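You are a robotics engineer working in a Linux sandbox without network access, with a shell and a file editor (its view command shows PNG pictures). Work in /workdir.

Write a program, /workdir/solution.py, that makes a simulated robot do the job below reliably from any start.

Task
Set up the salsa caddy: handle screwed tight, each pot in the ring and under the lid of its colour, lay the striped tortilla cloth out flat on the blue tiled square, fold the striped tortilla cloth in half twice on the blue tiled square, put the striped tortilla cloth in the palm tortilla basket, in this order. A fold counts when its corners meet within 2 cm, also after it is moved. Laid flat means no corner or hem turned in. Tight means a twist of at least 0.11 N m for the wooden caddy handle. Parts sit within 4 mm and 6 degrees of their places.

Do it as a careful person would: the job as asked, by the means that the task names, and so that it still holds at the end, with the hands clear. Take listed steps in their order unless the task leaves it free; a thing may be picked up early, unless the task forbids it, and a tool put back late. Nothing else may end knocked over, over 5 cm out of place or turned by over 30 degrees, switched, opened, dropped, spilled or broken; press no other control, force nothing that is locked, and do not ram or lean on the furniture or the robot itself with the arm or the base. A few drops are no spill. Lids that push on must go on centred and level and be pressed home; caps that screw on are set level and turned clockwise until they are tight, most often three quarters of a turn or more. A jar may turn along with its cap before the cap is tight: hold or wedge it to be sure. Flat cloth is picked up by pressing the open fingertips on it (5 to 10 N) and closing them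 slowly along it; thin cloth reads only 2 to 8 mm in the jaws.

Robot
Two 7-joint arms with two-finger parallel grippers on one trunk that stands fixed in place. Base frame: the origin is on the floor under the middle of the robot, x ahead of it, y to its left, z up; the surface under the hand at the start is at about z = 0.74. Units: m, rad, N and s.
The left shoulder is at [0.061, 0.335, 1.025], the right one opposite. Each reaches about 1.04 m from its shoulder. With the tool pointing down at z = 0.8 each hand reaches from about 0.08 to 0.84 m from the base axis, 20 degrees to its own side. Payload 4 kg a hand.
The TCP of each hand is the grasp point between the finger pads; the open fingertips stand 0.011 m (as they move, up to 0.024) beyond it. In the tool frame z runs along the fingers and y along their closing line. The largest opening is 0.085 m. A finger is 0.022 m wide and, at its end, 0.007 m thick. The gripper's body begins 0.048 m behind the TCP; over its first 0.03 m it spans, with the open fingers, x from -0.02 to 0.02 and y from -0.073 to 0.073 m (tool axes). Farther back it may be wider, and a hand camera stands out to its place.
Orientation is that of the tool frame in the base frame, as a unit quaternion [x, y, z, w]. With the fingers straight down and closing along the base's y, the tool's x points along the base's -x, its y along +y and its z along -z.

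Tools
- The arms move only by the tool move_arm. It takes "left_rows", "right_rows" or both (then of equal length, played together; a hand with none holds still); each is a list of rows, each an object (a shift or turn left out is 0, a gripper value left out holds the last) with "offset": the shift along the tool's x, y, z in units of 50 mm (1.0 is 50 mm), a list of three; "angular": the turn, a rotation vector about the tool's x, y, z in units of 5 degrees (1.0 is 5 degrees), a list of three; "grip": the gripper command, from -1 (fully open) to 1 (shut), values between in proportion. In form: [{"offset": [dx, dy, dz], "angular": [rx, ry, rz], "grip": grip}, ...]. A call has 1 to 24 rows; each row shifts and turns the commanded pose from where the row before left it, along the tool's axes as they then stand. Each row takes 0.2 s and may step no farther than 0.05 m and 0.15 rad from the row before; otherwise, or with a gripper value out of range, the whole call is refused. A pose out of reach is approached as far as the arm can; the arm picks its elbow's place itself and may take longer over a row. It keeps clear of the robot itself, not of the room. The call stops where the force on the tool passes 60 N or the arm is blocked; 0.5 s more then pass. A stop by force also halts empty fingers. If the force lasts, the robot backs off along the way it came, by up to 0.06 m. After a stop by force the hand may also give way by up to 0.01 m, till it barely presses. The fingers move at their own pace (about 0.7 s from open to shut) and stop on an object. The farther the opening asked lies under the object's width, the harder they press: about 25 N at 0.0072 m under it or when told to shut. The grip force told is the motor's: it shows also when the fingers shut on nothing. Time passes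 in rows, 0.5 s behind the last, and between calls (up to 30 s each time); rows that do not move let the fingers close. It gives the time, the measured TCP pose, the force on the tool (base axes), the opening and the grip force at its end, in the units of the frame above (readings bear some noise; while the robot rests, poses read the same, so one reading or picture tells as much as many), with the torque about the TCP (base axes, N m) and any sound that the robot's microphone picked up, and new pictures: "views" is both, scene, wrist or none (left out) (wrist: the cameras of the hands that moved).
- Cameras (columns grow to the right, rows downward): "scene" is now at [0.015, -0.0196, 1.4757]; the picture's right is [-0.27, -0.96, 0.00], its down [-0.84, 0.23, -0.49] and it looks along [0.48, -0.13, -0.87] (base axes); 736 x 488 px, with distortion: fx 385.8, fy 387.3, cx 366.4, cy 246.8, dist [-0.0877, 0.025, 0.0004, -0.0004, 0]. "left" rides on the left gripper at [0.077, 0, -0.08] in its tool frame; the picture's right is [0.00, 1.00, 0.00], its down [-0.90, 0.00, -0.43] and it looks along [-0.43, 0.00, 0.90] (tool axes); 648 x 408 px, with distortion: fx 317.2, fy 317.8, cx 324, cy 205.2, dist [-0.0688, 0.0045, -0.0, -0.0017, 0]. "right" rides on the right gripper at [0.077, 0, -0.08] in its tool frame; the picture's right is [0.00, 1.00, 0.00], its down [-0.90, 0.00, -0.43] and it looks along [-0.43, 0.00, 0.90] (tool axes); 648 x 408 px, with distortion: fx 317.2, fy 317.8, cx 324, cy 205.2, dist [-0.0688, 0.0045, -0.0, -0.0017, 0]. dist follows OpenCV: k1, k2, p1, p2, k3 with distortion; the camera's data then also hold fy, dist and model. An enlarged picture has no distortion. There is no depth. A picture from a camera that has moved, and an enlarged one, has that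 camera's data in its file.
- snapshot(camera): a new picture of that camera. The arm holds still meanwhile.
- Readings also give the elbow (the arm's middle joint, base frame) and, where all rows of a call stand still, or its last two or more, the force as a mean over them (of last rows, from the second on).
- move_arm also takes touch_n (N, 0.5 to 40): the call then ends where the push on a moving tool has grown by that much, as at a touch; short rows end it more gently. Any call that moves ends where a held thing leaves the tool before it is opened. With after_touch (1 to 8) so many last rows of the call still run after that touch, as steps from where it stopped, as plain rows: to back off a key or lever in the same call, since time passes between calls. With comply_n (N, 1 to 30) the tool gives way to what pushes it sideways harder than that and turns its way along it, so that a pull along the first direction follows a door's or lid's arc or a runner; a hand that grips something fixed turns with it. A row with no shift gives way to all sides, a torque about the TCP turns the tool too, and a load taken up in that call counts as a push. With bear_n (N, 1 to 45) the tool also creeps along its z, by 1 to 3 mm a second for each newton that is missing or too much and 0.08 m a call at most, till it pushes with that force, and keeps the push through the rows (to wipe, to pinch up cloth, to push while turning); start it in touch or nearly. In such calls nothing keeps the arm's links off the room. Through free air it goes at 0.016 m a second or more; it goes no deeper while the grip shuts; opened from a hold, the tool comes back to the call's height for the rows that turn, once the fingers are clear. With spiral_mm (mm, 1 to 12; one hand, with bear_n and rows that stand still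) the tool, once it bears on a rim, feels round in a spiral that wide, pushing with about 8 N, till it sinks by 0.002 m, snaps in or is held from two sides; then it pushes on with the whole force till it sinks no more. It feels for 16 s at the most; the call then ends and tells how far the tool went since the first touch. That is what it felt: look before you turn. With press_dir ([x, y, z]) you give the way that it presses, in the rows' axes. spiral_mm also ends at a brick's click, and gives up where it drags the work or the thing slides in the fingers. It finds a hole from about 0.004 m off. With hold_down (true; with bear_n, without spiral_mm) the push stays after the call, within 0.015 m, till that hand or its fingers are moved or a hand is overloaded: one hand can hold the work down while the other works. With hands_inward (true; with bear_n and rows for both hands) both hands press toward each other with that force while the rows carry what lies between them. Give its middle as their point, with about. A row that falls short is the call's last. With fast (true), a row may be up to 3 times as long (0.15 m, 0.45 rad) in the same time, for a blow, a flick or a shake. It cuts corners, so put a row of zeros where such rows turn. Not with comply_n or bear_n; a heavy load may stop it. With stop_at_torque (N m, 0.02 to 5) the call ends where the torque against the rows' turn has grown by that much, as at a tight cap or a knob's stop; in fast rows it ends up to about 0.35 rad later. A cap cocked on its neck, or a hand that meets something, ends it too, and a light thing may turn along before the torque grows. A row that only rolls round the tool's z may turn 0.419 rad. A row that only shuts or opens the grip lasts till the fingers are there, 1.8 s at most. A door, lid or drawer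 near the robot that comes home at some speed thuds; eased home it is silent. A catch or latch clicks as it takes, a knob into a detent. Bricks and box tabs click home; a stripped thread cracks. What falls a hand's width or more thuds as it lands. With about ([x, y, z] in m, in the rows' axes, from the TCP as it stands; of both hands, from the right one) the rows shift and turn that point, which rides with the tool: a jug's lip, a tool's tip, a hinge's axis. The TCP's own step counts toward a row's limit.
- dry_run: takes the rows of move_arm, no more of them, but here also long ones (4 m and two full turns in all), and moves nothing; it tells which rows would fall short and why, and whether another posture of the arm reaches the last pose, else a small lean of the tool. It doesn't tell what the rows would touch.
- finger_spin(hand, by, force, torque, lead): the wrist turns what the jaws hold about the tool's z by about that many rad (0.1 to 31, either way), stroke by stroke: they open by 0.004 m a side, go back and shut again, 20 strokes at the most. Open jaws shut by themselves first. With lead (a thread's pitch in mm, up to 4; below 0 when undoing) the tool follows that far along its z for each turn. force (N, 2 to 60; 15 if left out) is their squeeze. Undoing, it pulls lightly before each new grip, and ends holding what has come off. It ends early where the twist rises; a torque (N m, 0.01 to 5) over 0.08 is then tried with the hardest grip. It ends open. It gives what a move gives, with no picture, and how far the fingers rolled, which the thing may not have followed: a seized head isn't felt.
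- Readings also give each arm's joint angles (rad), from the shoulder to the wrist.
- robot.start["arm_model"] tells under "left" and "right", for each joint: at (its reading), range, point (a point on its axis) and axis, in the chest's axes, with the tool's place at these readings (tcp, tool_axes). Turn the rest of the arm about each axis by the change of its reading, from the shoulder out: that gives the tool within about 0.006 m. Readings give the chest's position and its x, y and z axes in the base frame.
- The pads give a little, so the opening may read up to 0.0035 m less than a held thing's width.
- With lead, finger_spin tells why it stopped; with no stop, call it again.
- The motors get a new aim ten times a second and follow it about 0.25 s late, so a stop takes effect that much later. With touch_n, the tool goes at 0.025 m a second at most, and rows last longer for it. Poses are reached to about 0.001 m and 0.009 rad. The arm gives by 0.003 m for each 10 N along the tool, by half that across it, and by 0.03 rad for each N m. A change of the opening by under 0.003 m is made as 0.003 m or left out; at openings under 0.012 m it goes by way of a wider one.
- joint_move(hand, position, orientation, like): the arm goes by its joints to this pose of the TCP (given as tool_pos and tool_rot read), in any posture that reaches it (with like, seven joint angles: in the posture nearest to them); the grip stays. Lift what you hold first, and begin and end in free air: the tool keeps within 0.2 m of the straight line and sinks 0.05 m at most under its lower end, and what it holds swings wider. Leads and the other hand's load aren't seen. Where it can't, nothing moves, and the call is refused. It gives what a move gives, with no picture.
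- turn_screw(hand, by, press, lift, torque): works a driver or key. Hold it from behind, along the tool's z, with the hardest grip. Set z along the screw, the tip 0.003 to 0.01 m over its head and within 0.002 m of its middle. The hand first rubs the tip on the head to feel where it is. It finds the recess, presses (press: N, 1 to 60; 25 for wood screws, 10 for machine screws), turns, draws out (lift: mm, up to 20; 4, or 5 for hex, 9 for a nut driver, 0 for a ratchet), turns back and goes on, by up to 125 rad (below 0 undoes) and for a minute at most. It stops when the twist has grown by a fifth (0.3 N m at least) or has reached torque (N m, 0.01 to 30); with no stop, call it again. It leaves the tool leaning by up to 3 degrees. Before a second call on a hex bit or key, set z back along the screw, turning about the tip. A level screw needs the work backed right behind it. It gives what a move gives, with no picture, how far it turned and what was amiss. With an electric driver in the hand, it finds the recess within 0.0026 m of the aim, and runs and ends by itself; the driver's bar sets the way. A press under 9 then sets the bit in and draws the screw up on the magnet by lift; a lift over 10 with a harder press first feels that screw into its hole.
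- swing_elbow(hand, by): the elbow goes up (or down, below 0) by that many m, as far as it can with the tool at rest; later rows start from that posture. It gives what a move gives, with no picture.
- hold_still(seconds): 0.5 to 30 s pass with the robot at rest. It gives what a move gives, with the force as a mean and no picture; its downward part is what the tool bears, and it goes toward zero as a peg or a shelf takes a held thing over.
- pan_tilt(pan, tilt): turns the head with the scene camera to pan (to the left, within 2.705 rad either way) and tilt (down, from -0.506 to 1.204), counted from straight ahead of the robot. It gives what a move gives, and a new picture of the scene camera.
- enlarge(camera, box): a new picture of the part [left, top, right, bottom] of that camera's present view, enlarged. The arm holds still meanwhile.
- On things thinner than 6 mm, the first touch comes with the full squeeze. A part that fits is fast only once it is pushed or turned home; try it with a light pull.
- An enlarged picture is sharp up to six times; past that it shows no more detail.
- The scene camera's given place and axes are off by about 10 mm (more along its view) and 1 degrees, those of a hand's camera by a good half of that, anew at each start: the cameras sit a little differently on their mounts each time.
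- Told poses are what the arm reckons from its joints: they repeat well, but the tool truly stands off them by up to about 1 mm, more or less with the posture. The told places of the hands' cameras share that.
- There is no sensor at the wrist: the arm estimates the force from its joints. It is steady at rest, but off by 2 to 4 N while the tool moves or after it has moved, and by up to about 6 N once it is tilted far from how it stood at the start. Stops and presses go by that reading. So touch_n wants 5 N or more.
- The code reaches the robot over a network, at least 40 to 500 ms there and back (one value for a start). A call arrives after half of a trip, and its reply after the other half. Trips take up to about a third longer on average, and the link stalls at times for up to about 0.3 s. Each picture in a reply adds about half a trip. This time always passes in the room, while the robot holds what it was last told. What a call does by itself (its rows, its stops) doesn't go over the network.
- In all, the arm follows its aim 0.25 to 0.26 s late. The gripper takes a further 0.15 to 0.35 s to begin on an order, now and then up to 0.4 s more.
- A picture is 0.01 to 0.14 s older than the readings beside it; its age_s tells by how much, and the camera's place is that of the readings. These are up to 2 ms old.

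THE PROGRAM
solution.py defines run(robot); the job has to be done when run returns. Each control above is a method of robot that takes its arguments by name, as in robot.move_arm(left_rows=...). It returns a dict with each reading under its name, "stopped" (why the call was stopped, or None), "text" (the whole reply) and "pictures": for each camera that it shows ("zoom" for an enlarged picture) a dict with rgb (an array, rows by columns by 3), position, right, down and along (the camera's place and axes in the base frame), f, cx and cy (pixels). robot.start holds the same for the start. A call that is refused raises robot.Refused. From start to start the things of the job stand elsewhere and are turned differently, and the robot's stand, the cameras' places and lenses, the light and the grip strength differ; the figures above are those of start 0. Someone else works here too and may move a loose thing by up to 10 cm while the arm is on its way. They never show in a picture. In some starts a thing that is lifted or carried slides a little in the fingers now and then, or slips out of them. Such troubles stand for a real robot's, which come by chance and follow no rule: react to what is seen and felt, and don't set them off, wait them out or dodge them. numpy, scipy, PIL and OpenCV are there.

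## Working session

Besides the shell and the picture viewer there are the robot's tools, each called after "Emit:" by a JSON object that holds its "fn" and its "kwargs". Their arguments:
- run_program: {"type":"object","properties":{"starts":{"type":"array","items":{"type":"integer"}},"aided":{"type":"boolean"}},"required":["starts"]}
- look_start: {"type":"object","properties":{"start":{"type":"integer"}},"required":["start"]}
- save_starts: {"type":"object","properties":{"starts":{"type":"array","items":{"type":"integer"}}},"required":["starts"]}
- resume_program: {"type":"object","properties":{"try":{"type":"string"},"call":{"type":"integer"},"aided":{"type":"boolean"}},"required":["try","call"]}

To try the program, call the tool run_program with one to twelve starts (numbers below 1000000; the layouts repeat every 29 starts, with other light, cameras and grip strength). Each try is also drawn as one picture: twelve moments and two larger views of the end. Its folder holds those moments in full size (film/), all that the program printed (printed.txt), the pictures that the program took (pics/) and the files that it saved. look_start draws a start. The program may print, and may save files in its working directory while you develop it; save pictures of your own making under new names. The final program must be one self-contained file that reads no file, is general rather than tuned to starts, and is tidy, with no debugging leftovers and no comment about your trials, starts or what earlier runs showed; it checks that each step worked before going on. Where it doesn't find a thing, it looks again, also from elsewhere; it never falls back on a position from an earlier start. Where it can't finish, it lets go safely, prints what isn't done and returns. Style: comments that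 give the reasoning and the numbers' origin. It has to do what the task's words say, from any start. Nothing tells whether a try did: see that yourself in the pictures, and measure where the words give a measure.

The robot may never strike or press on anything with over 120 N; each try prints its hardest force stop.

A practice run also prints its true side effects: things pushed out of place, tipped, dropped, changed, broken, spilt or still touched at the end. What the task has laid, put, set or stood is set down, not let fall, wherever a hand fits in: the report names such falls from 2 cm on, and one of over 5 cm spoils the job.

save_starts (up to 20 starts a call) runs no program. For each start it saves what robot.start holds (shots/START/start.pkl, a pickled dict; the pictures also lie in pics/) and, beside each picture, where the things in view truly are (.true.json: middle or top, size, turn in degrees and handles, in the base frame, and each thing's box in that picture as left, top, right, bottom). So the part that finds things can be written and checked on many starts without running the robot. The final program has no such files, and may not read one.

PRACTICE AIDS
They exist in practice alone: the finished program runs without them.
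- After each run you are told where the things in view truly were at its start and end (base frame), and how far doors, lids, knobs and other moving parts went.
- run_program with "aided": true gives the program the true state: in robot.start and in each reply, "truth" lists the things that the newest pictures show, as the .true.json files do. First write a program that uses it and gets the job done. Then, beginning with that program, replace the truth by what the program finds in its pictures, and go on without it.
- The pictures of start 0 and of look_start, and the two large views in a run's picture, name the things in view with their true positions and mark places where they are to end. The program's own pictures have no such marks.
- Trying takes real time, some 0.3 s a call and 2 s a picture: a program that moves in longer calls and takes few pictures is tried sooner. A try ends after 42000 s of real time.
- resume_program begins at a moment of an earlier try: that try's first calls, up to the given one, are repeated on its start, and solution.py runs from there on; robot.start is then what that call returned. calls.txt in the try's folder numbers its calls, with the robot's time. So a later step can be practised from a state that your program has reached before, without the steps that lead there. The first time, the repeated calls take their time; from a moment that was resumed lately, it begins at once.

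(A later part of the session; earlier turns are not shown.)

View /workdir/view/a.png

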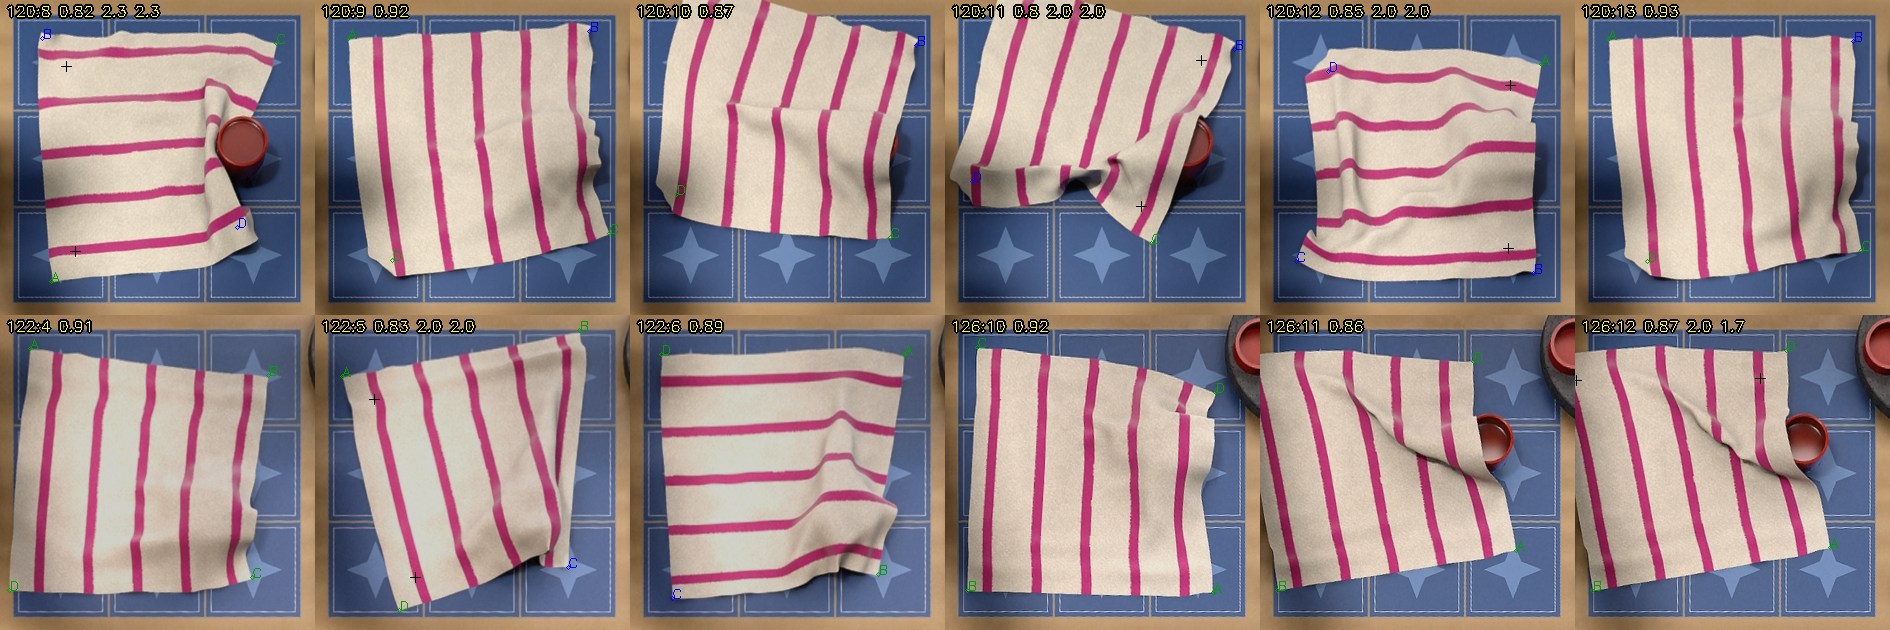

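```bash
cd /workdir/dev; ls; wc -l src/*; cat src/00_head.py src/55_grip.py
```

```text
build.py
c0.py
common.py
dbg.py
e1.py
e2.py
e3.py
ed.py
folds.py
full.py
jl.py
kin.py
kinks.py
last.sh
lk.py
logs.py
looks.py
mock.py
montage.py
pa.py
pk.py
pm.py
res.py
resumed.py
riv.py
seq.py
sol.py
src
src_066
t.py
t1.py
t2.py
t_b.py
t_b2.py
t_base.py
t_base2.py
t_c0.py
t_c1.py
t_c2.py
t_c3.py
t_cal.py
t_cal2.py
t_cal3.py
t_col.py
t_hold.py
t_in.py
t_l2.py
t_lay.py
t_mock.py
t_prof.py
t_rim.py
t_rim2.py
t_room.py
t_slide.py
t_v.py
tr.py
tv.py
v1.py
v2.py
var.py
vars.py
w1.py
w2.py
w3.py
w4.py
w5.py
x1.py
x2.py
x3.py
xlib.py
y1.py
y2.py
y3.py
y4.py
y5.py
y6.py
y7.py
z1.py
z10.py
z11.py
z12.py
z13.py
z14.py
z15.py
z16.py
z17.py
z18.py
z2.py
z3.py
z4.py
z5.py
z6.py
z7.py
z8.py
z8r.py
z9.py
zz.py
  150 src/00_head.py
  148 src/10_camera.py
  194 src/20_motion.py
  235 src/30_parts.py
  305 src/40_caddy.py
  216 src/50_sheet.py
  156 src/55_grip.py
  359 src/60_cloth.py
   53 src/90_main.py
 1816 total
"""Set up the salsa caddy, then spread, fold and put away the tortilla cloth."""
import contextlib
import functools
import itertools

import cv2
import numpy as np
from scipy import ndimage
from scipy.optimize import least_squares
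from scipy.spatial.transform import Rotation

cv2.setNumThreads(1)

TABLE = 0.74                # height of the work top, from the task
UP = np.array([0.0, 0.0, 1.0])
HANDS = ("left", "right")
SIDE = {"left": 1, "right": -1}


class Trouble(Exception):
    """A step did not work; the message says what was seen or felt."""


class Slipped(Trouble):
    """What a hand held has left it."""


class FellShort(Trouble):
    """An arm did not get all the way to a pose."""


# ---------------------------------------------------------------- geometry

def unit(v):
    v = np.asarray(v, float)
    return v / np.maximum(np.linalg.norm(v, axis=-1, keepdims=True), 1e-12)


def dist(a, b):
    """Distance in the plane of the table."""
    return float(np.hypot(a[0] - b[0], a[1] - b[1]))


def heading(v):
    return float(np.arctan2(v[1], v[0]))


def toward(angle):
    return np.array([np.cos(angle), np.sin(angle)])


def wrap(angle, period=2 * np.pi):
    return (angle + period / 2) % period - period / 2


def above(xy, height):
    """The point that stands `height` over the table at xy."""
    xy = np.asarray(xy, float)[..., :2]
    return np.concatenate([xy, np.full(xy.shape[:-1] + (1,), TABLE + height)], axis=-1)


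def turned(rotvec):
    return Rotation.from_rotvec(rotvec).as_matrix()


def rotvec_of(matrix):
    return Rotation.from_matrix(matrix).as_rotvec()


def swing(a, b):
    """Rotation vector of the shortest turn that takes direction a to b."""
    axis = np.cross(a, b)
    return unit(axis) * np.arctan2(np.linalg.norm(axis), np.dot(a, b))


class Frame:
    """A place and a turn on the table."""

    def __init__(self, centre, yaw=0.0):
        self.centre, self.yaw = np.array(centre[:2], float), float(yaw)
        self.axes = np.array([toward(yaw), toward(yaw + np.pi / 2)])

    def world(self, local):
        return self.centre + np.asarray(local, float) @ self.axes

    def local(self, point):
        return (np.asarray(point, float)[..., :2] - self.centre) @ self.axes.T


class Chart:
    """A map of a part of the table: rows run along the frame's x, columns along its y."""

    def __init__(self, frame, x_range, y_range, cell):
        self.frame, self.cell = frame, cell
        self.origin = np.array([x_range[0], y_range[0]])
        grid = np.meshgrid(np.arange(*x_range, cell), np.arange(*y_range, cell), indexing="ij")
        self.xy = frame.world(np.stack(grid, axis=-1)).astype(np.float32)

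    def point(self, row_col):
        return self.frame.world(self.origin + np.asarray(row_col, float) * self.cell)

    def index(self, point):
        return (self.frame.local(point) - self.origin) / self.cell

    def read(self, layer, points):
        """Values of a layer of this chart at points of the table; 0 outside it."""
        where = np.moveaxis(self.index(points), -1, 0)
        return ndimage.map_coordinates(layer.astype(np.float32, copy=False), where, order=1)


def disc(radius):
    return cv2.getStructuringElement(cv2.MORPH_ELLIPSE, (2 * radius + 1, 2 * radius + 1))


def opened(mask, radius):
    return cv2.morphologyEx(mask.astype(np.uint8), cv2.MORPH_OPEN, disc(radius)) > 0


def closed(mask, radius):
    return cv2.morphologyEx(mask.astype(np.uint8), cv2.MORPH_CLOSE, disc(radius)) > 0


def grown(mask, radius):
    return cv2.dilate(mask.astype(np.uint8), disc(radius)) > 0


def main_blob(mask, weight=None):
    """The connected part of a mask that holds the most weight (the most cells, if none)."""
    labels, count = ndimage.label(mask)
    if count == 0:
        return mask
    sums = ndimage.sum(mask if weight is None else weight, labels, np.arange(1, count + 1))
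    return labels == 1 + np.argmax(sums)


def outline(mask):
    """(row, column) points round the largest blob of a mask."""
    contours, _ = cv2.findContours(mask.astype(np.uint8), cv2.RETR_EXTERNAL, cv2.CHAIN_APPROX_NONE)
    return max(contours, key=cv2.contourArea)[:, 0, ::-1]


def bounding_box(points, near_yaw=0.0):
    """Smallest rectangle round points: its frame (within 45 degrees of near_yaw) and its sides."""
    _, _, angle = cv2.minAreaRect(np.asarray(points * 1000, np.float32))
    frame = Frame((0, 0), near_yaw + wrap(np.radians(angle) - near_yaw, np.pi / 2))
    local = frame.local(points)
    low, high = local.min(axis=0), local.max(axis=0)
    return Frame(frame.world((low + high) / 2), frame.yaw), high - low


# ---------------------------------------------------------------- holding the cloth

PINCH = 0.04                # opening from which flat cloth buckles up surely, in a ridge 2 cm high
HELD = 0.0009               # shut jaws read 0, or 0.0015 and more with cloth in them
# A hand as balls (x, y, z, radius) in its tool frame, measured in pictures: fingers and their
# links, the camera and its bracket, the box opposite to that, the body and the wrist.
HAND_SHAPE = np.array([(0, 0.02, 0.008, 0.014), (0, -0.02, 0.008, 0.014), (0, 0.035, -0.025, 0.018),
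                       (0, -0.035, -0.025, 0.018), (0, 0.045, -0.06, 0.025), (0, -0.045, -0.06, 0.025),
                       (0.08, 0, -0.088, 0.024), (0.06, 0, -0.125, 0.025), (-0.042, 0, -0.085, 0.026),
                       (0, 0, -0.1, 0.045), (0, 0, -0.16, 0.05), (0, 0, -0.23, 0.06), (0, 0, -0.31, 0.07)])


def hand_balls(pose):
    return np.column_stack([pose[0] + HAND_SHAPE[:, :3] @ pose[1].T, HAND_SHAPE[:, 3]])


def tips_at(hand, xy, height, yaw, lean=(0, 0, 0)):
    """The pose that has the fingertips at this place; on the table, level with each other if it can be."""
    arguments = hand, above(xy, height), pointing_down(yaw, lean), (0, 0, fingertips(PINCH / 2))
    pose = within_reach(*arguments, level_jaws=height < 0.03 and abs(arguments[2][2, 1]) < 0.01)
    return pose if pose[1][2, 2] < -np.cos(0.62) else within_reach(*arguments)


def room(hand, pose, blocks):
    """The hand's gap to the blocks. A lean that lifts a fingertip off the table counts as no room."""
    gap = min(block.clearance(hand_balls(pose)) for block in blocks)
    return min(gap, 0.2 - abs(pose[1][2, 1])) if (pose[0] + fingertips(0) * pose[1][:, 2])[2] < TABLE + 0.0075 else gap


def press(rig, hands, force=7):
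    """Bear on the table with the fingertips; the push takes a second or two to build up."""
    for _ in range(5):
        rig.move(Leg(dict.fromkeys(hands), rows=4), bear_n=force)
        if min(rig.force(hand)[2] for hand in hands) > force - 2:
            return


def level_with(rig, poses):
    """The poses, at the height at which the hands now bear on the table."""
    return {hand: (np.append(pos[:2], rig.pos(hand)[2]), rot) for hand, (pos, rot) in poses.items()}


def pinch(rig, goals, force=7):
    """Press on the cloth and close slowly along it, while the hands slide to their goals.
    Returns whether every hand has got some of it."""
    hands = list(goals)
    press(rig, hands, force)
    goals = level_with(rig, goals)
    for _ in range(3):
        width = max(rig.opening(hand) for hand in hands)
        try:
            rig.move(Leg(goals, opening=(width, 0), rows=width / 0.0041 + 0.1), Leg(dict.fromkeys(hands), rows=2),
                     bear_n=force)
            break
        except Slipped:     # a heap that gives way between the fingers is reported so too
            pass
    note("pinch", [rig.opening(hand) for hand in hands], [rig.state[hand + "_finger_force"] for hand in hands])
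    return min(rig.opening(hand) for hand in hands) > HELD


def check_hold(rig, hands):
    if min(rig.opening(hand) for hand in hands) < HELD:
        raise Slipped("the cloth slipped out of the fingers")


def station(left, right, height=0.004):
    """Where two hands stand together: x and y of their middle, the direction that has the left hand
    on its left, their distance, the height of their fingertips, and how far they lean ahead."""
    return np.array([*(left + right) / 2, wrap(heading(left - right) - np.pi / 2), dist(left, right), height, 0])


def altered(place, span=None, height=None):
    return np.array([*place[:3], place[3] if span is None else span, place[4] if height is None else height, place[5]])


def stations(frame, span, path):
    """The stations of a path that is given as (x in the frame, height) or (x, height, lean)."""
    return [np.array([*frame.world((x, 0)), frame.yaw, span, height, sum(lean)]) for x, height, *lean in path]


class Pair:
    """Both hands moving as one, their jaws closing across the line between them. Each has its
    camera on the outside or (flipped) on the inside, as suits the stations on its `route` best."""

    def __init__(self, rig, blocks, route):
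        self.rig, self.blocks, self.place = rig, blocks, route[0]
        options = []
        for self.flips in itertools.product((0, np.pi), repeat=2):
            gaps, poses = zip(*map(self.stand, route))
            turns = np.unwrap([[wrist_turn(hand, pos, yaw_and_lean(rot)[0]) for hand, (pos, rot) in both.items()]
                               for both in poses], axis=0)
            options.append((min(*gaps, 0.05 * (3.15 - np.abs(turns).max())) - 1e-4 * sum(self.flips), self.flips))
        self.margin, self.flips = max(options)

    def stand(self, place):
        """The least gap and the hands' poses at a station. The hands lean about their closing
        lines, no more than keeps them 0.015 m off each other and off what stands about."""
        frame, leans = Frame(place[:2], place[2]), np.arange(-0.45, 0.46, 0.05)
        yaws = place[2] + np.add(self.flips, (-np.pi / 2, np.pi / 2))
        poses = [[tips_at(hand, frame.world((0, SIDE[hand] * place[3] / 2)), place[4], yaw,
                          lean * pointing_down(yaw)[:, 1] + place[5] * np.append(frame.axes[1], 0))
                  for lean in leans] for hand, yaw in zip(HANDS, yaws)]
        left, right = (np.array([hand_balls(pose) for pose in side]) for side in poses)
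        left, right = left[:, None, :, None], right[None, :, None, :]
        between = (np.linalg.norm(left[..., :3] - right[..., :3], axis=-1) - left[..., 3] - right[..., 3]).min(axis=(2, 3))
        free = np.minimum.outer(*([room(hand, pose, self.blocks) for pose in side] for hand, side in zip(HANDS, poses)))
        gaps, slant = np.minimum(np.minimum(between, free), 0.015), np.add.outer(leans ** 2, leans ** 2)
        best = np.unravel_index(np.argmax(gaps - 0.04 * slant), gaps.shape)
        return gaps[best] - 0.01 * slant[best], {hand: side[number] for hand, side, number in zip(HANDS, poses, best)}

    def glide(self, route, speed=0.13, opening=None, **options):
        legs = []
        for place in route:
            steps = np.linspace(self.place, place, 2 + int(abs(place[2] - self.place[2]) / 0.24))[1:]
            legs += [Leg(self.stand(step)[1], speed if self.place[4] > 0.055 else speed / 2, opening) for step in steps]
            self.place = place
        return self.rig.move(*legs, **options)

    def come_down(self, opening=PINCH):
        """The hands turn while they are well apart, and above the caddy's handle (0.142 m)."""
        note("pair", self.place, self.flips, self.margin)
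        if self.margin < 0:
            raise Trouble("there is no room for the hands at the cloth")
        self.glide([altered(self.place, max(self.place[3], 0.26), 0.19), altered(self.place, height=0.16),
                    altered(self.place, height=0.026), self.place], 0.2, opening)

    def lift(self, height, then):
        self.glide([altered(self.place, height=height), then])
        self.rig.move(Leg(dict.fromkeys(HANDS), rows=3))        # lets the cloth stop swinging
        note("lifted", [self.rig.opening(hand) for hand in HANDS])
        check_hold(self.rig, HANDS)

    def pinch(self, place, force=7):
        self.place = place
        return pinch(self.rig, self.stand(place)[1], force)

    def slide(self, place, force=6, hands=HANDS, **jaws):
        """Move with the fingertips pressed on: they grip the cloth better than the table does."""
        press(self.rig, hands, force)
        self.place, poses = place, self.stand(place)[1]
        self.rig.move(Leg(level_with(self.rig, {hand: poses[hand] for hand in hands}), 0.04, **jaws), bear_n=force)

    def let_go(self, opening):
        self.rig.move(Leg(dict.fromkeys(HANDS), opening=opening, rows=4))
        self.leave()

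    def leave(self):
        """The jaws open on the way up, so that no crease stays wedged between them."""
        for place, opening in ((altered(self.place, height=0.025), None), (altered(self.place, height=0.16), PINCH),
                               (altered(self.place, max(self.place[3], 0.26), 0.2), None)):
            try:
                self.glide([place], 0.2, opening)
            except Slipped:     # open fingers that come off the cloth can be reported so too
                self.glide([place], 0.2, opening)
```

```bash
cd /workdir/dev; cat src/60_cloth.py
```

```text
# ---------------------------------------------------------------- the cloth's steps

# Ways of laying hanging cloth down, as (x from where its middle is to lie, height of the fingertips).
# They begin at a shallow slope, so that the lower hem is dragged into trailing, and go on at
# 45 degrees, at which the cloth neither slides nor piles up.
LAY_WHOLE = [(-0.18, 0.258), (-0.09, 0.218), (0.058, 0.055), (0.088, 0.025), (0.076, 0.004)]
LAY_HALF = [(-0.17, 0.175), (-0.16, 0.14), (-0.03, 0.1), (0.05, 0.017), (0.06, 0.008)]
LAY_QUARTER = [(-0.17, 0.165), (-0.16, 0.13), (-0.035, 0.09), (0.035, 0.017), (0.048, 0.008)]
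# Into the basket the packet is drawn over the near rim, which keeps all four layers trailing.
LAY_IN_BASKET = [(-0.115, 0.2), (-0.115, 0.145), (-0.025, 0.095), (0.057, 0.022), (0.066, 0.013)]
SHAPES = [(CLOTH, CLOTH), (CLOTH, CLOTH / 2), (CLOTH / 2, CLOTH / 2)]       # after 0, 1 and 2 folds


class ClothJob:
    """Spreads the cloth on the square, folds it twice and puts it in the basket."""

    def __init__(self, rig, square, caddy_centre):
        self.rig, self.square = rig, square
        self.stand_back()
        self.beside = [Block(Frame(caddy_centre), 2 * radius, radius, height)       # base with pots, knobs, handle
                       for radius, height in ((BASE_RADIUS, 0.065), (0.073, 0.085), (0.015, 0.143))]
        self.beside += find_board(rig.zoom(square.world((-0.08, -0.3)), 0.22), square)
        # The cloth has 0.027 m to spare on each side of the square; use them to leave the fingers room.
        hem = square.world(np.linspace((-CLOTH / 2, -CLOTH / 2), (CLOTH / 2, -CLOTH / 2), 30))
        crowding = 0.045 - min(block.outside(hem).min() for block in self.beside)
        self.spot = Frame(square.world((0, np.clip(crowding, 0, 0.014))), square.yaw)
        note("board", [(square.local(b.frame.centre), b.straight) for b in self.beside[3:]], crowding)
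        self.basket = None
        self.pulls = 0              # how often a curled corner has been pulled at
        self.lead = np.zeros(2)     # the side at which the hem that was held last has come to lie

    @property
    def blocks(self):
        """What the hands must keep off: also all that stands 0.055 m or more behind the square."""
        return self.beside + [self.basket, Block(Frame(self.square.world((0.53, 0)), self.square.yaw), 0.6, 0, 0.27)]

    # ---- looking

    def stand_back(self):
        """Take both hands out of the head's view of the square."""
        rig = self.rig
        if min(rig.pos(hand)[2] for hand in HANDS) < TABLE + 0.19:
            rig.move(Leg({hand: within_reach(hand, *rig.raised(hand, 0.2)) for hand in HANDS}))
        rig.move(Leg({hand: reaching(hand, above((0.46, 0.6 * self.square.centre[1] + 0.38 * SIDE[hand]), 0.31), np.pi)
                      for hand in HANDS}))
        for hand in HANDS:
            rig.unwind(hand)

    def views_of(self, xy):
        """Views of a place left of the square: the head's, then the left hand's from two sides."""
        yield self.rig.zoom(xy, 0.3)
        for shift in (0.0, 0.08):
            yield self.rig.look_from("left", xy + (shift, -shift), 0.45)

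    def look_at_basket(self):
        near = self.square.world((-0.06, 0.32))
        for view in self.views_of(near):
            self.basket = find_basket(view, near)
            if self.basket:
                return
        raise Trouble("the basket was not seen")

    def look(self):
        """The cloth on and about the square, or None if it is not there."""
        self.stand_back()
        view = self.rig.zoom(self.square.world((0.02, 0.02)), 0.29)
        keep_look(view)
        try:
            return Sheet(view, Chart(self.square, (-0.21, 0.25), (-0.25, 0.3), 0.0015), self.beside)
        except Trouble:
            return None

    def lies_with(self, sheet, folds):
        """Whether the cloth lies on the square in the shape that so many true folds give it. Layers
        that miss each other by the 2 cm allowed make a side 1 cm longer."""
        return (sheet is not None and np.abs(sheet.sides - 2 * SHAPES[folds]).max() < (0.01 if folds else 0.016)
                and sheet.blunt.max() < 0.01 + 0.002 * folds and sheet.open > 0.96 / 2 ** folds
                and np.abs(self.square.local(sheet.edge)).max() < SQUARE / 2)

    def lies_in_basket(self):
        self.stand_back()
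        view = self.rig.look_from("left", self.basket.frame.centre, 0.33)
        keep_look(view)
        try:
            sheet = Sheet(view, Chart(self.basket.frame, (-0.14, 0.14), (-0.14, 0.14), 0.0015), (), 0.01, fabric_on_weave)
        except Trouble:
            return False
        note_sheet(self, sheet)
        return np.abs(sheet.sides - CLOTH / 2).max() < 0.02 and self.basket.outside(sheet.edge).max() < 0.005

    # ---- spreading

    def trail(self, xy, yaw, opening=PINCH):
        """Hang the cloth up by one place and drag it down across the square, which draws a corner out behind."""
        rig, hand = self.rig, "left"
        rig.move(Leg({hand: tips_at(hand, xy, 0.17, yaw)}, opening=opening), Leg({hand: tips_at(hand, xy, 0.014, yaw)}, 0.12))
        if not pinch(rig, {hand: tips_at(hand, xy, 0, yaw)}):
            raise Trouble("the pinch got no cloth")
        rig.go(hand, tips_at(hand, xy + 0.1 * (self.spot.centre - xy), 0.32, yaw), 0.18)
        self.drag_down(hand)

    def drag_down(self, hand):
        start, end = self.spot.world([(-0.16, -0.13), (0.15, 0.17)])
        yaw = np.pi - 0.6 * SIDE[hand]
        self.rig.move(Leg({hand: tips_at(hand, self.spot.world((0.03, 0.08)), 0.41, yaw)}, 0.18),
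                      Leg({hand: tips_at(hand, start, 0.39, yaw)}, 0.12))
        check_hold(self.rig, [hand])
        self.rig.move(*(Leg({hand: tips_at(hand, start + share * (end - start), 0.39 - 0.38 * share, yaw)}, 0.15)
                        for share in (0.25, 0.5, 0.75, 1)))
        self.rig.move(Leg({hand: None}, opening=PINCH, rows=4), Leg({hand: tips_at(hand, end, 0.2, yaw)}, 0.15))

    def trail_by_any(self, grips, opening=PINCH):
        """Trail the cloth by the first of these (place, yaw) at which the left hand has room."""
        for xy, yaw in grips:
            for turn in sorted((yaw, yaw + np.pi), key=lambda angle: abs(wrist_turn("left", xy, angle))):
                if room("left", tips_at("left", xy, 0, turn), self.blocks) > 0.012 and abs(wrist_turn("left", xy, turn)) < 2.7:
                    return self.trail(xy, turn, opening)
        raise Trouble("there is no room for a hand at the cloth")

    def fetch(self):
        """Bring the cloth to the square from wherever it lies."""
        chart = Chart(self.square, (-0.22, 0.45), (-0.3, 0.6), 0.002)
        for view in self.views_of(self.square.world((0.12, 0.33))):
            stripes = find_stripes(view, chart, 0.03)
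            if stripes is not None:
                break
        else:
            raise Trouble("the cloth was not seen")
        # Seen from straight above, the heap's unknown height no longer shifts it.
        closer = find_stripes(self.rig.look_from("left", stripes.mean(axis=0), 0.33), chart, 0.03)
        stripes = stripes if closer is None else closer
        middle = stripes.mean(axis=0) + 0.015 * unit(self.square.centre - stripes.mean(axis=0))
        self.trail_by_any(((xy, np.pi) for xy in [middle] + sorted(stripes[::10], key=lambda xy: dist(xy, middle))), 0.05)

    def plan_spread(self, places, inward):
        """The pair that takes the cloth by two places, and the direction (+1: away from the robot)
        in which it is then laid: the held hem goes first, so that its tuck opens outward."""
        plans = []
        for left, right in (places, places[::-1]):
            start = station(left, right)
            way = -np.sign(toward(start[2]) @ inward)
            if abs(start[2]) < 1.9:
                route = stations(self.spot, start[3], [(-0.19 * way, 0.3), (0.12 * way, 0.004)])
                plans.append((Pair(self.rig, self.blocks, [start] + route), way))
        return max(plans, key=lambda plan: plan[0].margin + 0.002 * plan[1])

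    def spread(self, pair, way):
        """Hang the cloth up by two places, draw it taut between them and lay it down on the square."""
        rig, span = self.rig, pair.place[3]
        pair.come_down()
        if not pair.pinch(pair.place):
            pair.slide(pair.place, opening=(0.004, PINCH), rows=6)
            pair.leave()
            raise Trouble("a pinch got no cloth")
        hang = np.hypot(CLOTH, CLOTH - span)        # down to the farthest corner
        pair.lift(0.16, stations(self.spot, span, [(-0.04 * way, hang + 0.02)])[0])
        if span < CLOTH - 2 * INSET - 0.015:
            taut = pair.glide([altered(pair.place, CLOTH - 2 * INSET)], 0.015, touch_n=5)
            span = dist(*(rig.pos(hand) + fingertips(0) * rig.rot(hand)[:, 2] for hand in HANDS)) - 0.01 * taut
            note("stretched", taut, span, [rig.opening(hand) for hand in HANDS])
            check_hold(rig, HANDS)
            pair.glide([altered(pair.place, span)])
        pair.glide(stations(self.spot, span, [(way * x, z) for x, z in [(-0.19, hang - 0.008)] + LAY_WHOLE]))
        check_hold(rig, HANDS)
        # The last step back has brushed the hem outward. Opening on the table, and moving on and
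        # apart meanwhile, draws the pinched ridge out flat.
        pair.slide(stations(self.spot, span + 0.008, [(0.12 * way, 0.004)])[0], 8, opening=(0.004, PINCH), rows=8)
        pair.leave()

    def plan_stretch(self, sheet, side):
        """The pair that presses on the outermost 8 mm at both ends of a hem, and the station at
        which it has that hem taut, and drawn out toward its place on the square."""
        first, second = sheet.corners[side], sheet.corners[(side + 1) % 4]
        hem = Frame(first, heading(second - first))
        local = hem.local(sheet.edge)
        reach = local[np.abs(local[:, 1]) < 0.016, 0]
        low, high = reach.min(), reach.max()
        places = hem.world([(low - 0.003, 0.012), (high + 0.003, 0.012)])
        shares = 0.003 + np.maximum([low, dist(first, second) - high], 0)       # the blunter end goes farther
        apart = np.clip(CLOTH + 0.006 - (high - low), 0.012, 0.045) * shares / shares.sum() * [-1, 1]
        short = CLOTH / 2 - 0.012 - (places - self.spot.centre) @ toward(self.spot.yaw + (side + 1) * np.pi / 2)
        goals = places + np.outer(apart, hem.axes[0]) - np.outer(np.maximum(short, 0.002), hem.axes[1])
        routes = [[station(*places[::order]), station(*goals[::order])] for order in (1, -1)]
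        return max(((Pair(self.rig, self.blocks, route), route[1]) for route in routes if abs(route[0][2]) < 1.9),
                   key=lambda plan: plan[0].margin)

    def stretch(self, sheet, done):
        """Stretch the shortest hem that is not yet `done`. That pulls out pleats, and the kinks that
        pinches leave near corners, which no hanging undoes. Returns whether there was one to stretch."""
        lack = CLOTH - np.linalg.norm(sheet.ends - np.roll(sheet.ends, -1, axis=0), axis=1)
        beyond = [np.max((self.spot.centre - sheet.ends) @ toward(self.spot.yaw + (side + 1) * np.pi / 2)) - CLOTH / 2
                  for side in range(4)]
        need = np.maximum(lack, np.subtract(beyond, 0.006))
        for side in np.argsort(-need):
            if need[side] > 0.014 and side not in done:        # a smooth hem measures up to 0.012 short
                done.add(side)
                pair, end = self.plan_stretch(sheet, side)
                note("act", "S%d:%d%s" % (side, need[side] * 1000, "" if pair.margin > 0.002 else "x"))
                if pair.margin > 0.002:
                    pair.come_down(0.005)
                    pair.slide(end, 9)
                    pair.leave()
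                    return True
        return False

    def uncurl(self, sheet, done):
        """A pinch can lock a hem in a curl that keeps its corner turned in, however the cloth is hung.
        One hand rests on that corner while the other, pressing much harder, draws the hem out from
        under it. The lock is mostly on the hem of which less is turned in; the two hems take turns.
        Returns whether there was a corner to pull at."""
        rig, number = self.rig, np.argmax(sheet.blunt)
        corner, depth = sheet.corners[number], sheet.blunt[number]
        if not 0.01 < depth < 0.05:
            self.pulls = 0
            return False
        hems = unit(sheet.corners[[number - 1, number - 3]] - corner)
        local = (sheet.edge - corner) @ np.linalg.inv(hems)
        turned_in = [local[local[:, 1 - side] < 0.004, side].min() for side in (0, 1)]
        rest = corner + 1.55 * depth * unit(unit(sheet.ends[number] - corner) + unit(hems.sum(axis=0)))
        travel = 2.8 * depth + 0.025        # twice what is turned in, and the finger's width
        for side in np.roll(np.argsort(turned_in), self.pulls):
            if (number, side) in done:
                continue
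            done.add((number, side))
            way = [corner + (np.clip(0.27 - travel, 0.17, 0.2) + x, 0.014) @ hems[[side, 1 - side]] for x in (0, travel)]
            routes = [[station(*[rest, place][::order]) for place in way] for order in (1, -1)]
            pair, end, puller = max(((Pair(rig, self.blocks, route), route[1], hand) for route, hand in zip(routes, HANDS[::-1])
                                     if abs(route[0][2]) < 1.9), key=lambda plan: plan[0].margin)
            note("act", "U%d.%d:%d(%d,%d)%s" % (number, side, depth * 1000, turned_in[0] * 1000, turned_in[1] * 1000, "" if pair.margin > 0.002 else "x"))
            if pair.margin > 0.002:
                self.pulls += 1
                done -= set(range(4))
                pair.come_down(0.005)
                press(rig, HANDS, 8)
                pair.slide(end, 30, [puller])
                pair.leave()
                return True
        return False

    def open_further(self, sheet, chance):
        """Spread the cloth by its best handhold, or trail it if it has none. The hem that was held
        last may lie turned in, which can't be told by its looks; its marks are lowered. `chance`
        blurs the marks, so that a choice which leads nowhere is not made for ever."""
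        luck = np.random.default_rng(len(sheet.edge))
        holds = [(mark + 0.2 * min(self.lead @ inward, 0) + chance * luck.normal(), places, inward)
                 for mark, places, inward in sheet.handholds()]
        least, self.lead = 0.33 + chance * luck.random(), np.zeros(2)
        for mark, places, inward in sorted(holds, key=lambda hold: -hold[0])[:5]:
            if mark > least and dist(*places) > 0.075:
                pair, way = self.plan_spread(places, inward)
                note("hold", mark, self.square.local(places).tolist(), way, pair.margin)
                if pair.margin > 0.004:
                    self.lead = way * self.spot.axes[0]
                    return self.spread(pair, way)
        tips = sorted(sheet.tips, key=lambda tip: -tip.true - 4 * dist(tip.point, sheet.centre) + 2 * chance * luck.normal())
        note("trail")
        return self.trail_by_any([(tip.point + 0.055 * tip.inward, heading(tip.inward) + np.pi / 2) for tip in tips]
                                 + [(sheet.centre, np.pi)])

    def flatten(self):
        best, idle, done = 0, 0, set()
        for _ in range(ROUNDS):
            sheet = self.look()
            self.look_at_basket()
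            note_sheet(self, sheet)
            try:
                if sheet is None or np.abs(self.square.local(sheet.centre)).max() > SQUARE / 2:
                    self.fetch()
                elif sheet.open > 0.85 and (sheet.blunt.max() < 0.025 and self.stretch(sheet, done) or self.uncurl(sheet, done)):
                    continue
                elif self.lies_with(sheet, 0):
                    return sheet
                else:
                    best, idle = (sheet.open, 0) if sheet.open > best + 0.03 or idle > 4 else (best, idle + 1)
                    done.clear()
                    self.open_further(sheet, 0.03 + idle * (0.1 if sheet.open < 0.75 else 0.03))
            except Trouble as trouble:
                print(f"flatten: {trouble}")
                self.recover()
        raise Trouble("the cloth did not come to lie flat")

    def recover(self):
        """After a slip or a stop: lay down what a hand still holds, and free both hands."""
        rig = self.rig
        holding = [hand for hand in HANDS if HELD < rig.opening(hand) < 0.011 and rig.pos(hand)[2] > TABLE + 0.07][:1]
        free = [hand for hand in HANDS if hand not in holding]
        rig.move(Leg(dict.fromkeys(free), opening=PINCH, rows=4))
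        rig.move(Leg({hand: within_reach(hand, *rig.raised(hand, 0.3 if holding else 0.2)) for hand in HANDS}))
        apart = np.append(rig.pos("left")[:2] - rig.pos("right")[:2], 0)
        shift = unit(apart) * max(0.0, 0.28 - np.linalg.norm(apart)) / len(free)
        rig.move(Leg({hand: within_reach(hand, *rig.shifted(hand, SIDE[hand] * shift)) for hand in free}))
        for hand in free:
            rig.home(hand)
        for hand in holding:
            self.drag_down(hand)

    # ---- folding

    def carry_doubled(self, start, frame, path, opening=PINCH, force=8, shift=(0, 0)):
        """Pinch the cloth at a station, let it hang from there, and lay it down about the frame's middle."""
        route = stations(frame, start[3], path)
        pair = Pair(self.rig, self.blocks, [start, route[0], altered(route[-1], height=0.05)])
        pair.come_down(opening)
        caught = pair.pinch(start + [*shift, 0, 0, 0, 0], force)
        peek(self.rig)
        if caught:
            pair.lift(route[0][4], route[0])
            peek(self.rig)
            pair.glide(route[1:], 0.1)
            check_hold(self.rig, HANDS)
            pair.let_go(0.022)
        else:
            pair.slide(pair.place, opening=(0.004, PINCH), rows=6)
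            pair.leave()

    def fold_first(self, sheet):
        """A pinch holds the cloth doubled, so a hem that is carried over comes down turned in.
        Instead the cloth is pinched on the line of the fold: its halves then hang side by side,
        and are laid down together."""
        far, near = sheet.corners[[0, 3]].mean(axis=0), sheet.corners[[1, 2]].mean(axis=0)
        inset = 0.028 * unit(near - far)
        self.carry_doubled(station(far + inset, near - inset), Frame(self.spot.centre, self.spot.yaw - np.pi / 2), LAY_HALF)

    def fold_second(self, sheet):
        """The left side is the open one, where both layers must be well in the pinch."""
        left, right = sheet.corners[[0, 1]].mean(axis=0), sheet.corners[[2, 3]].mean(axis=0)
        across = unit(right - left)
        self.carry_doubled(station(left + 0.028 * across, right - 0.016 * across), self.spot, LAY_QUARTER, 0.06, 16)

    def put_away(self, sheet):
        """Take the packet by its last fold. The inner fingers stay in place while the outer ones
        push the fold up against them, so that the layers don't slide on each other."""
        self.look_at_basket()
        left, _, _, right = sheet.corners
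        across = unit(left - right)
        start = station(left - 0.022 * across, right + 0.018 * across)
        start[:2] -= 0.003 * toward(start[2])
        self.carry_doubled(start, self.basket.frame, LAY_IN_BASKET, shift=-0.017 * toward(start[2]))

    def do(self):
        """The three steps. A missed pinch leaves the cloth as it was, and is tried again."""
        try:
            sheet = self.flatten()
            for folds, step in enumerate((self.fold_first, self.fold_second, self.put_away)):
                if not self.lies_with(sheet, folds):
                    raise Trouble(f"the corners do not meet after fold {folds}")
                for _ in range(3):
                    step(sheet)
                    sheet = self.look()
                    note_sheet(self, sheet)
                    if not self.lies_with(sheet, folds):
                        break
            if not self.lies_in_basket():
                raise Trouble("the cloth is not seen folded in the basket")
        except Trouble:
            self.recover()
            raise
```

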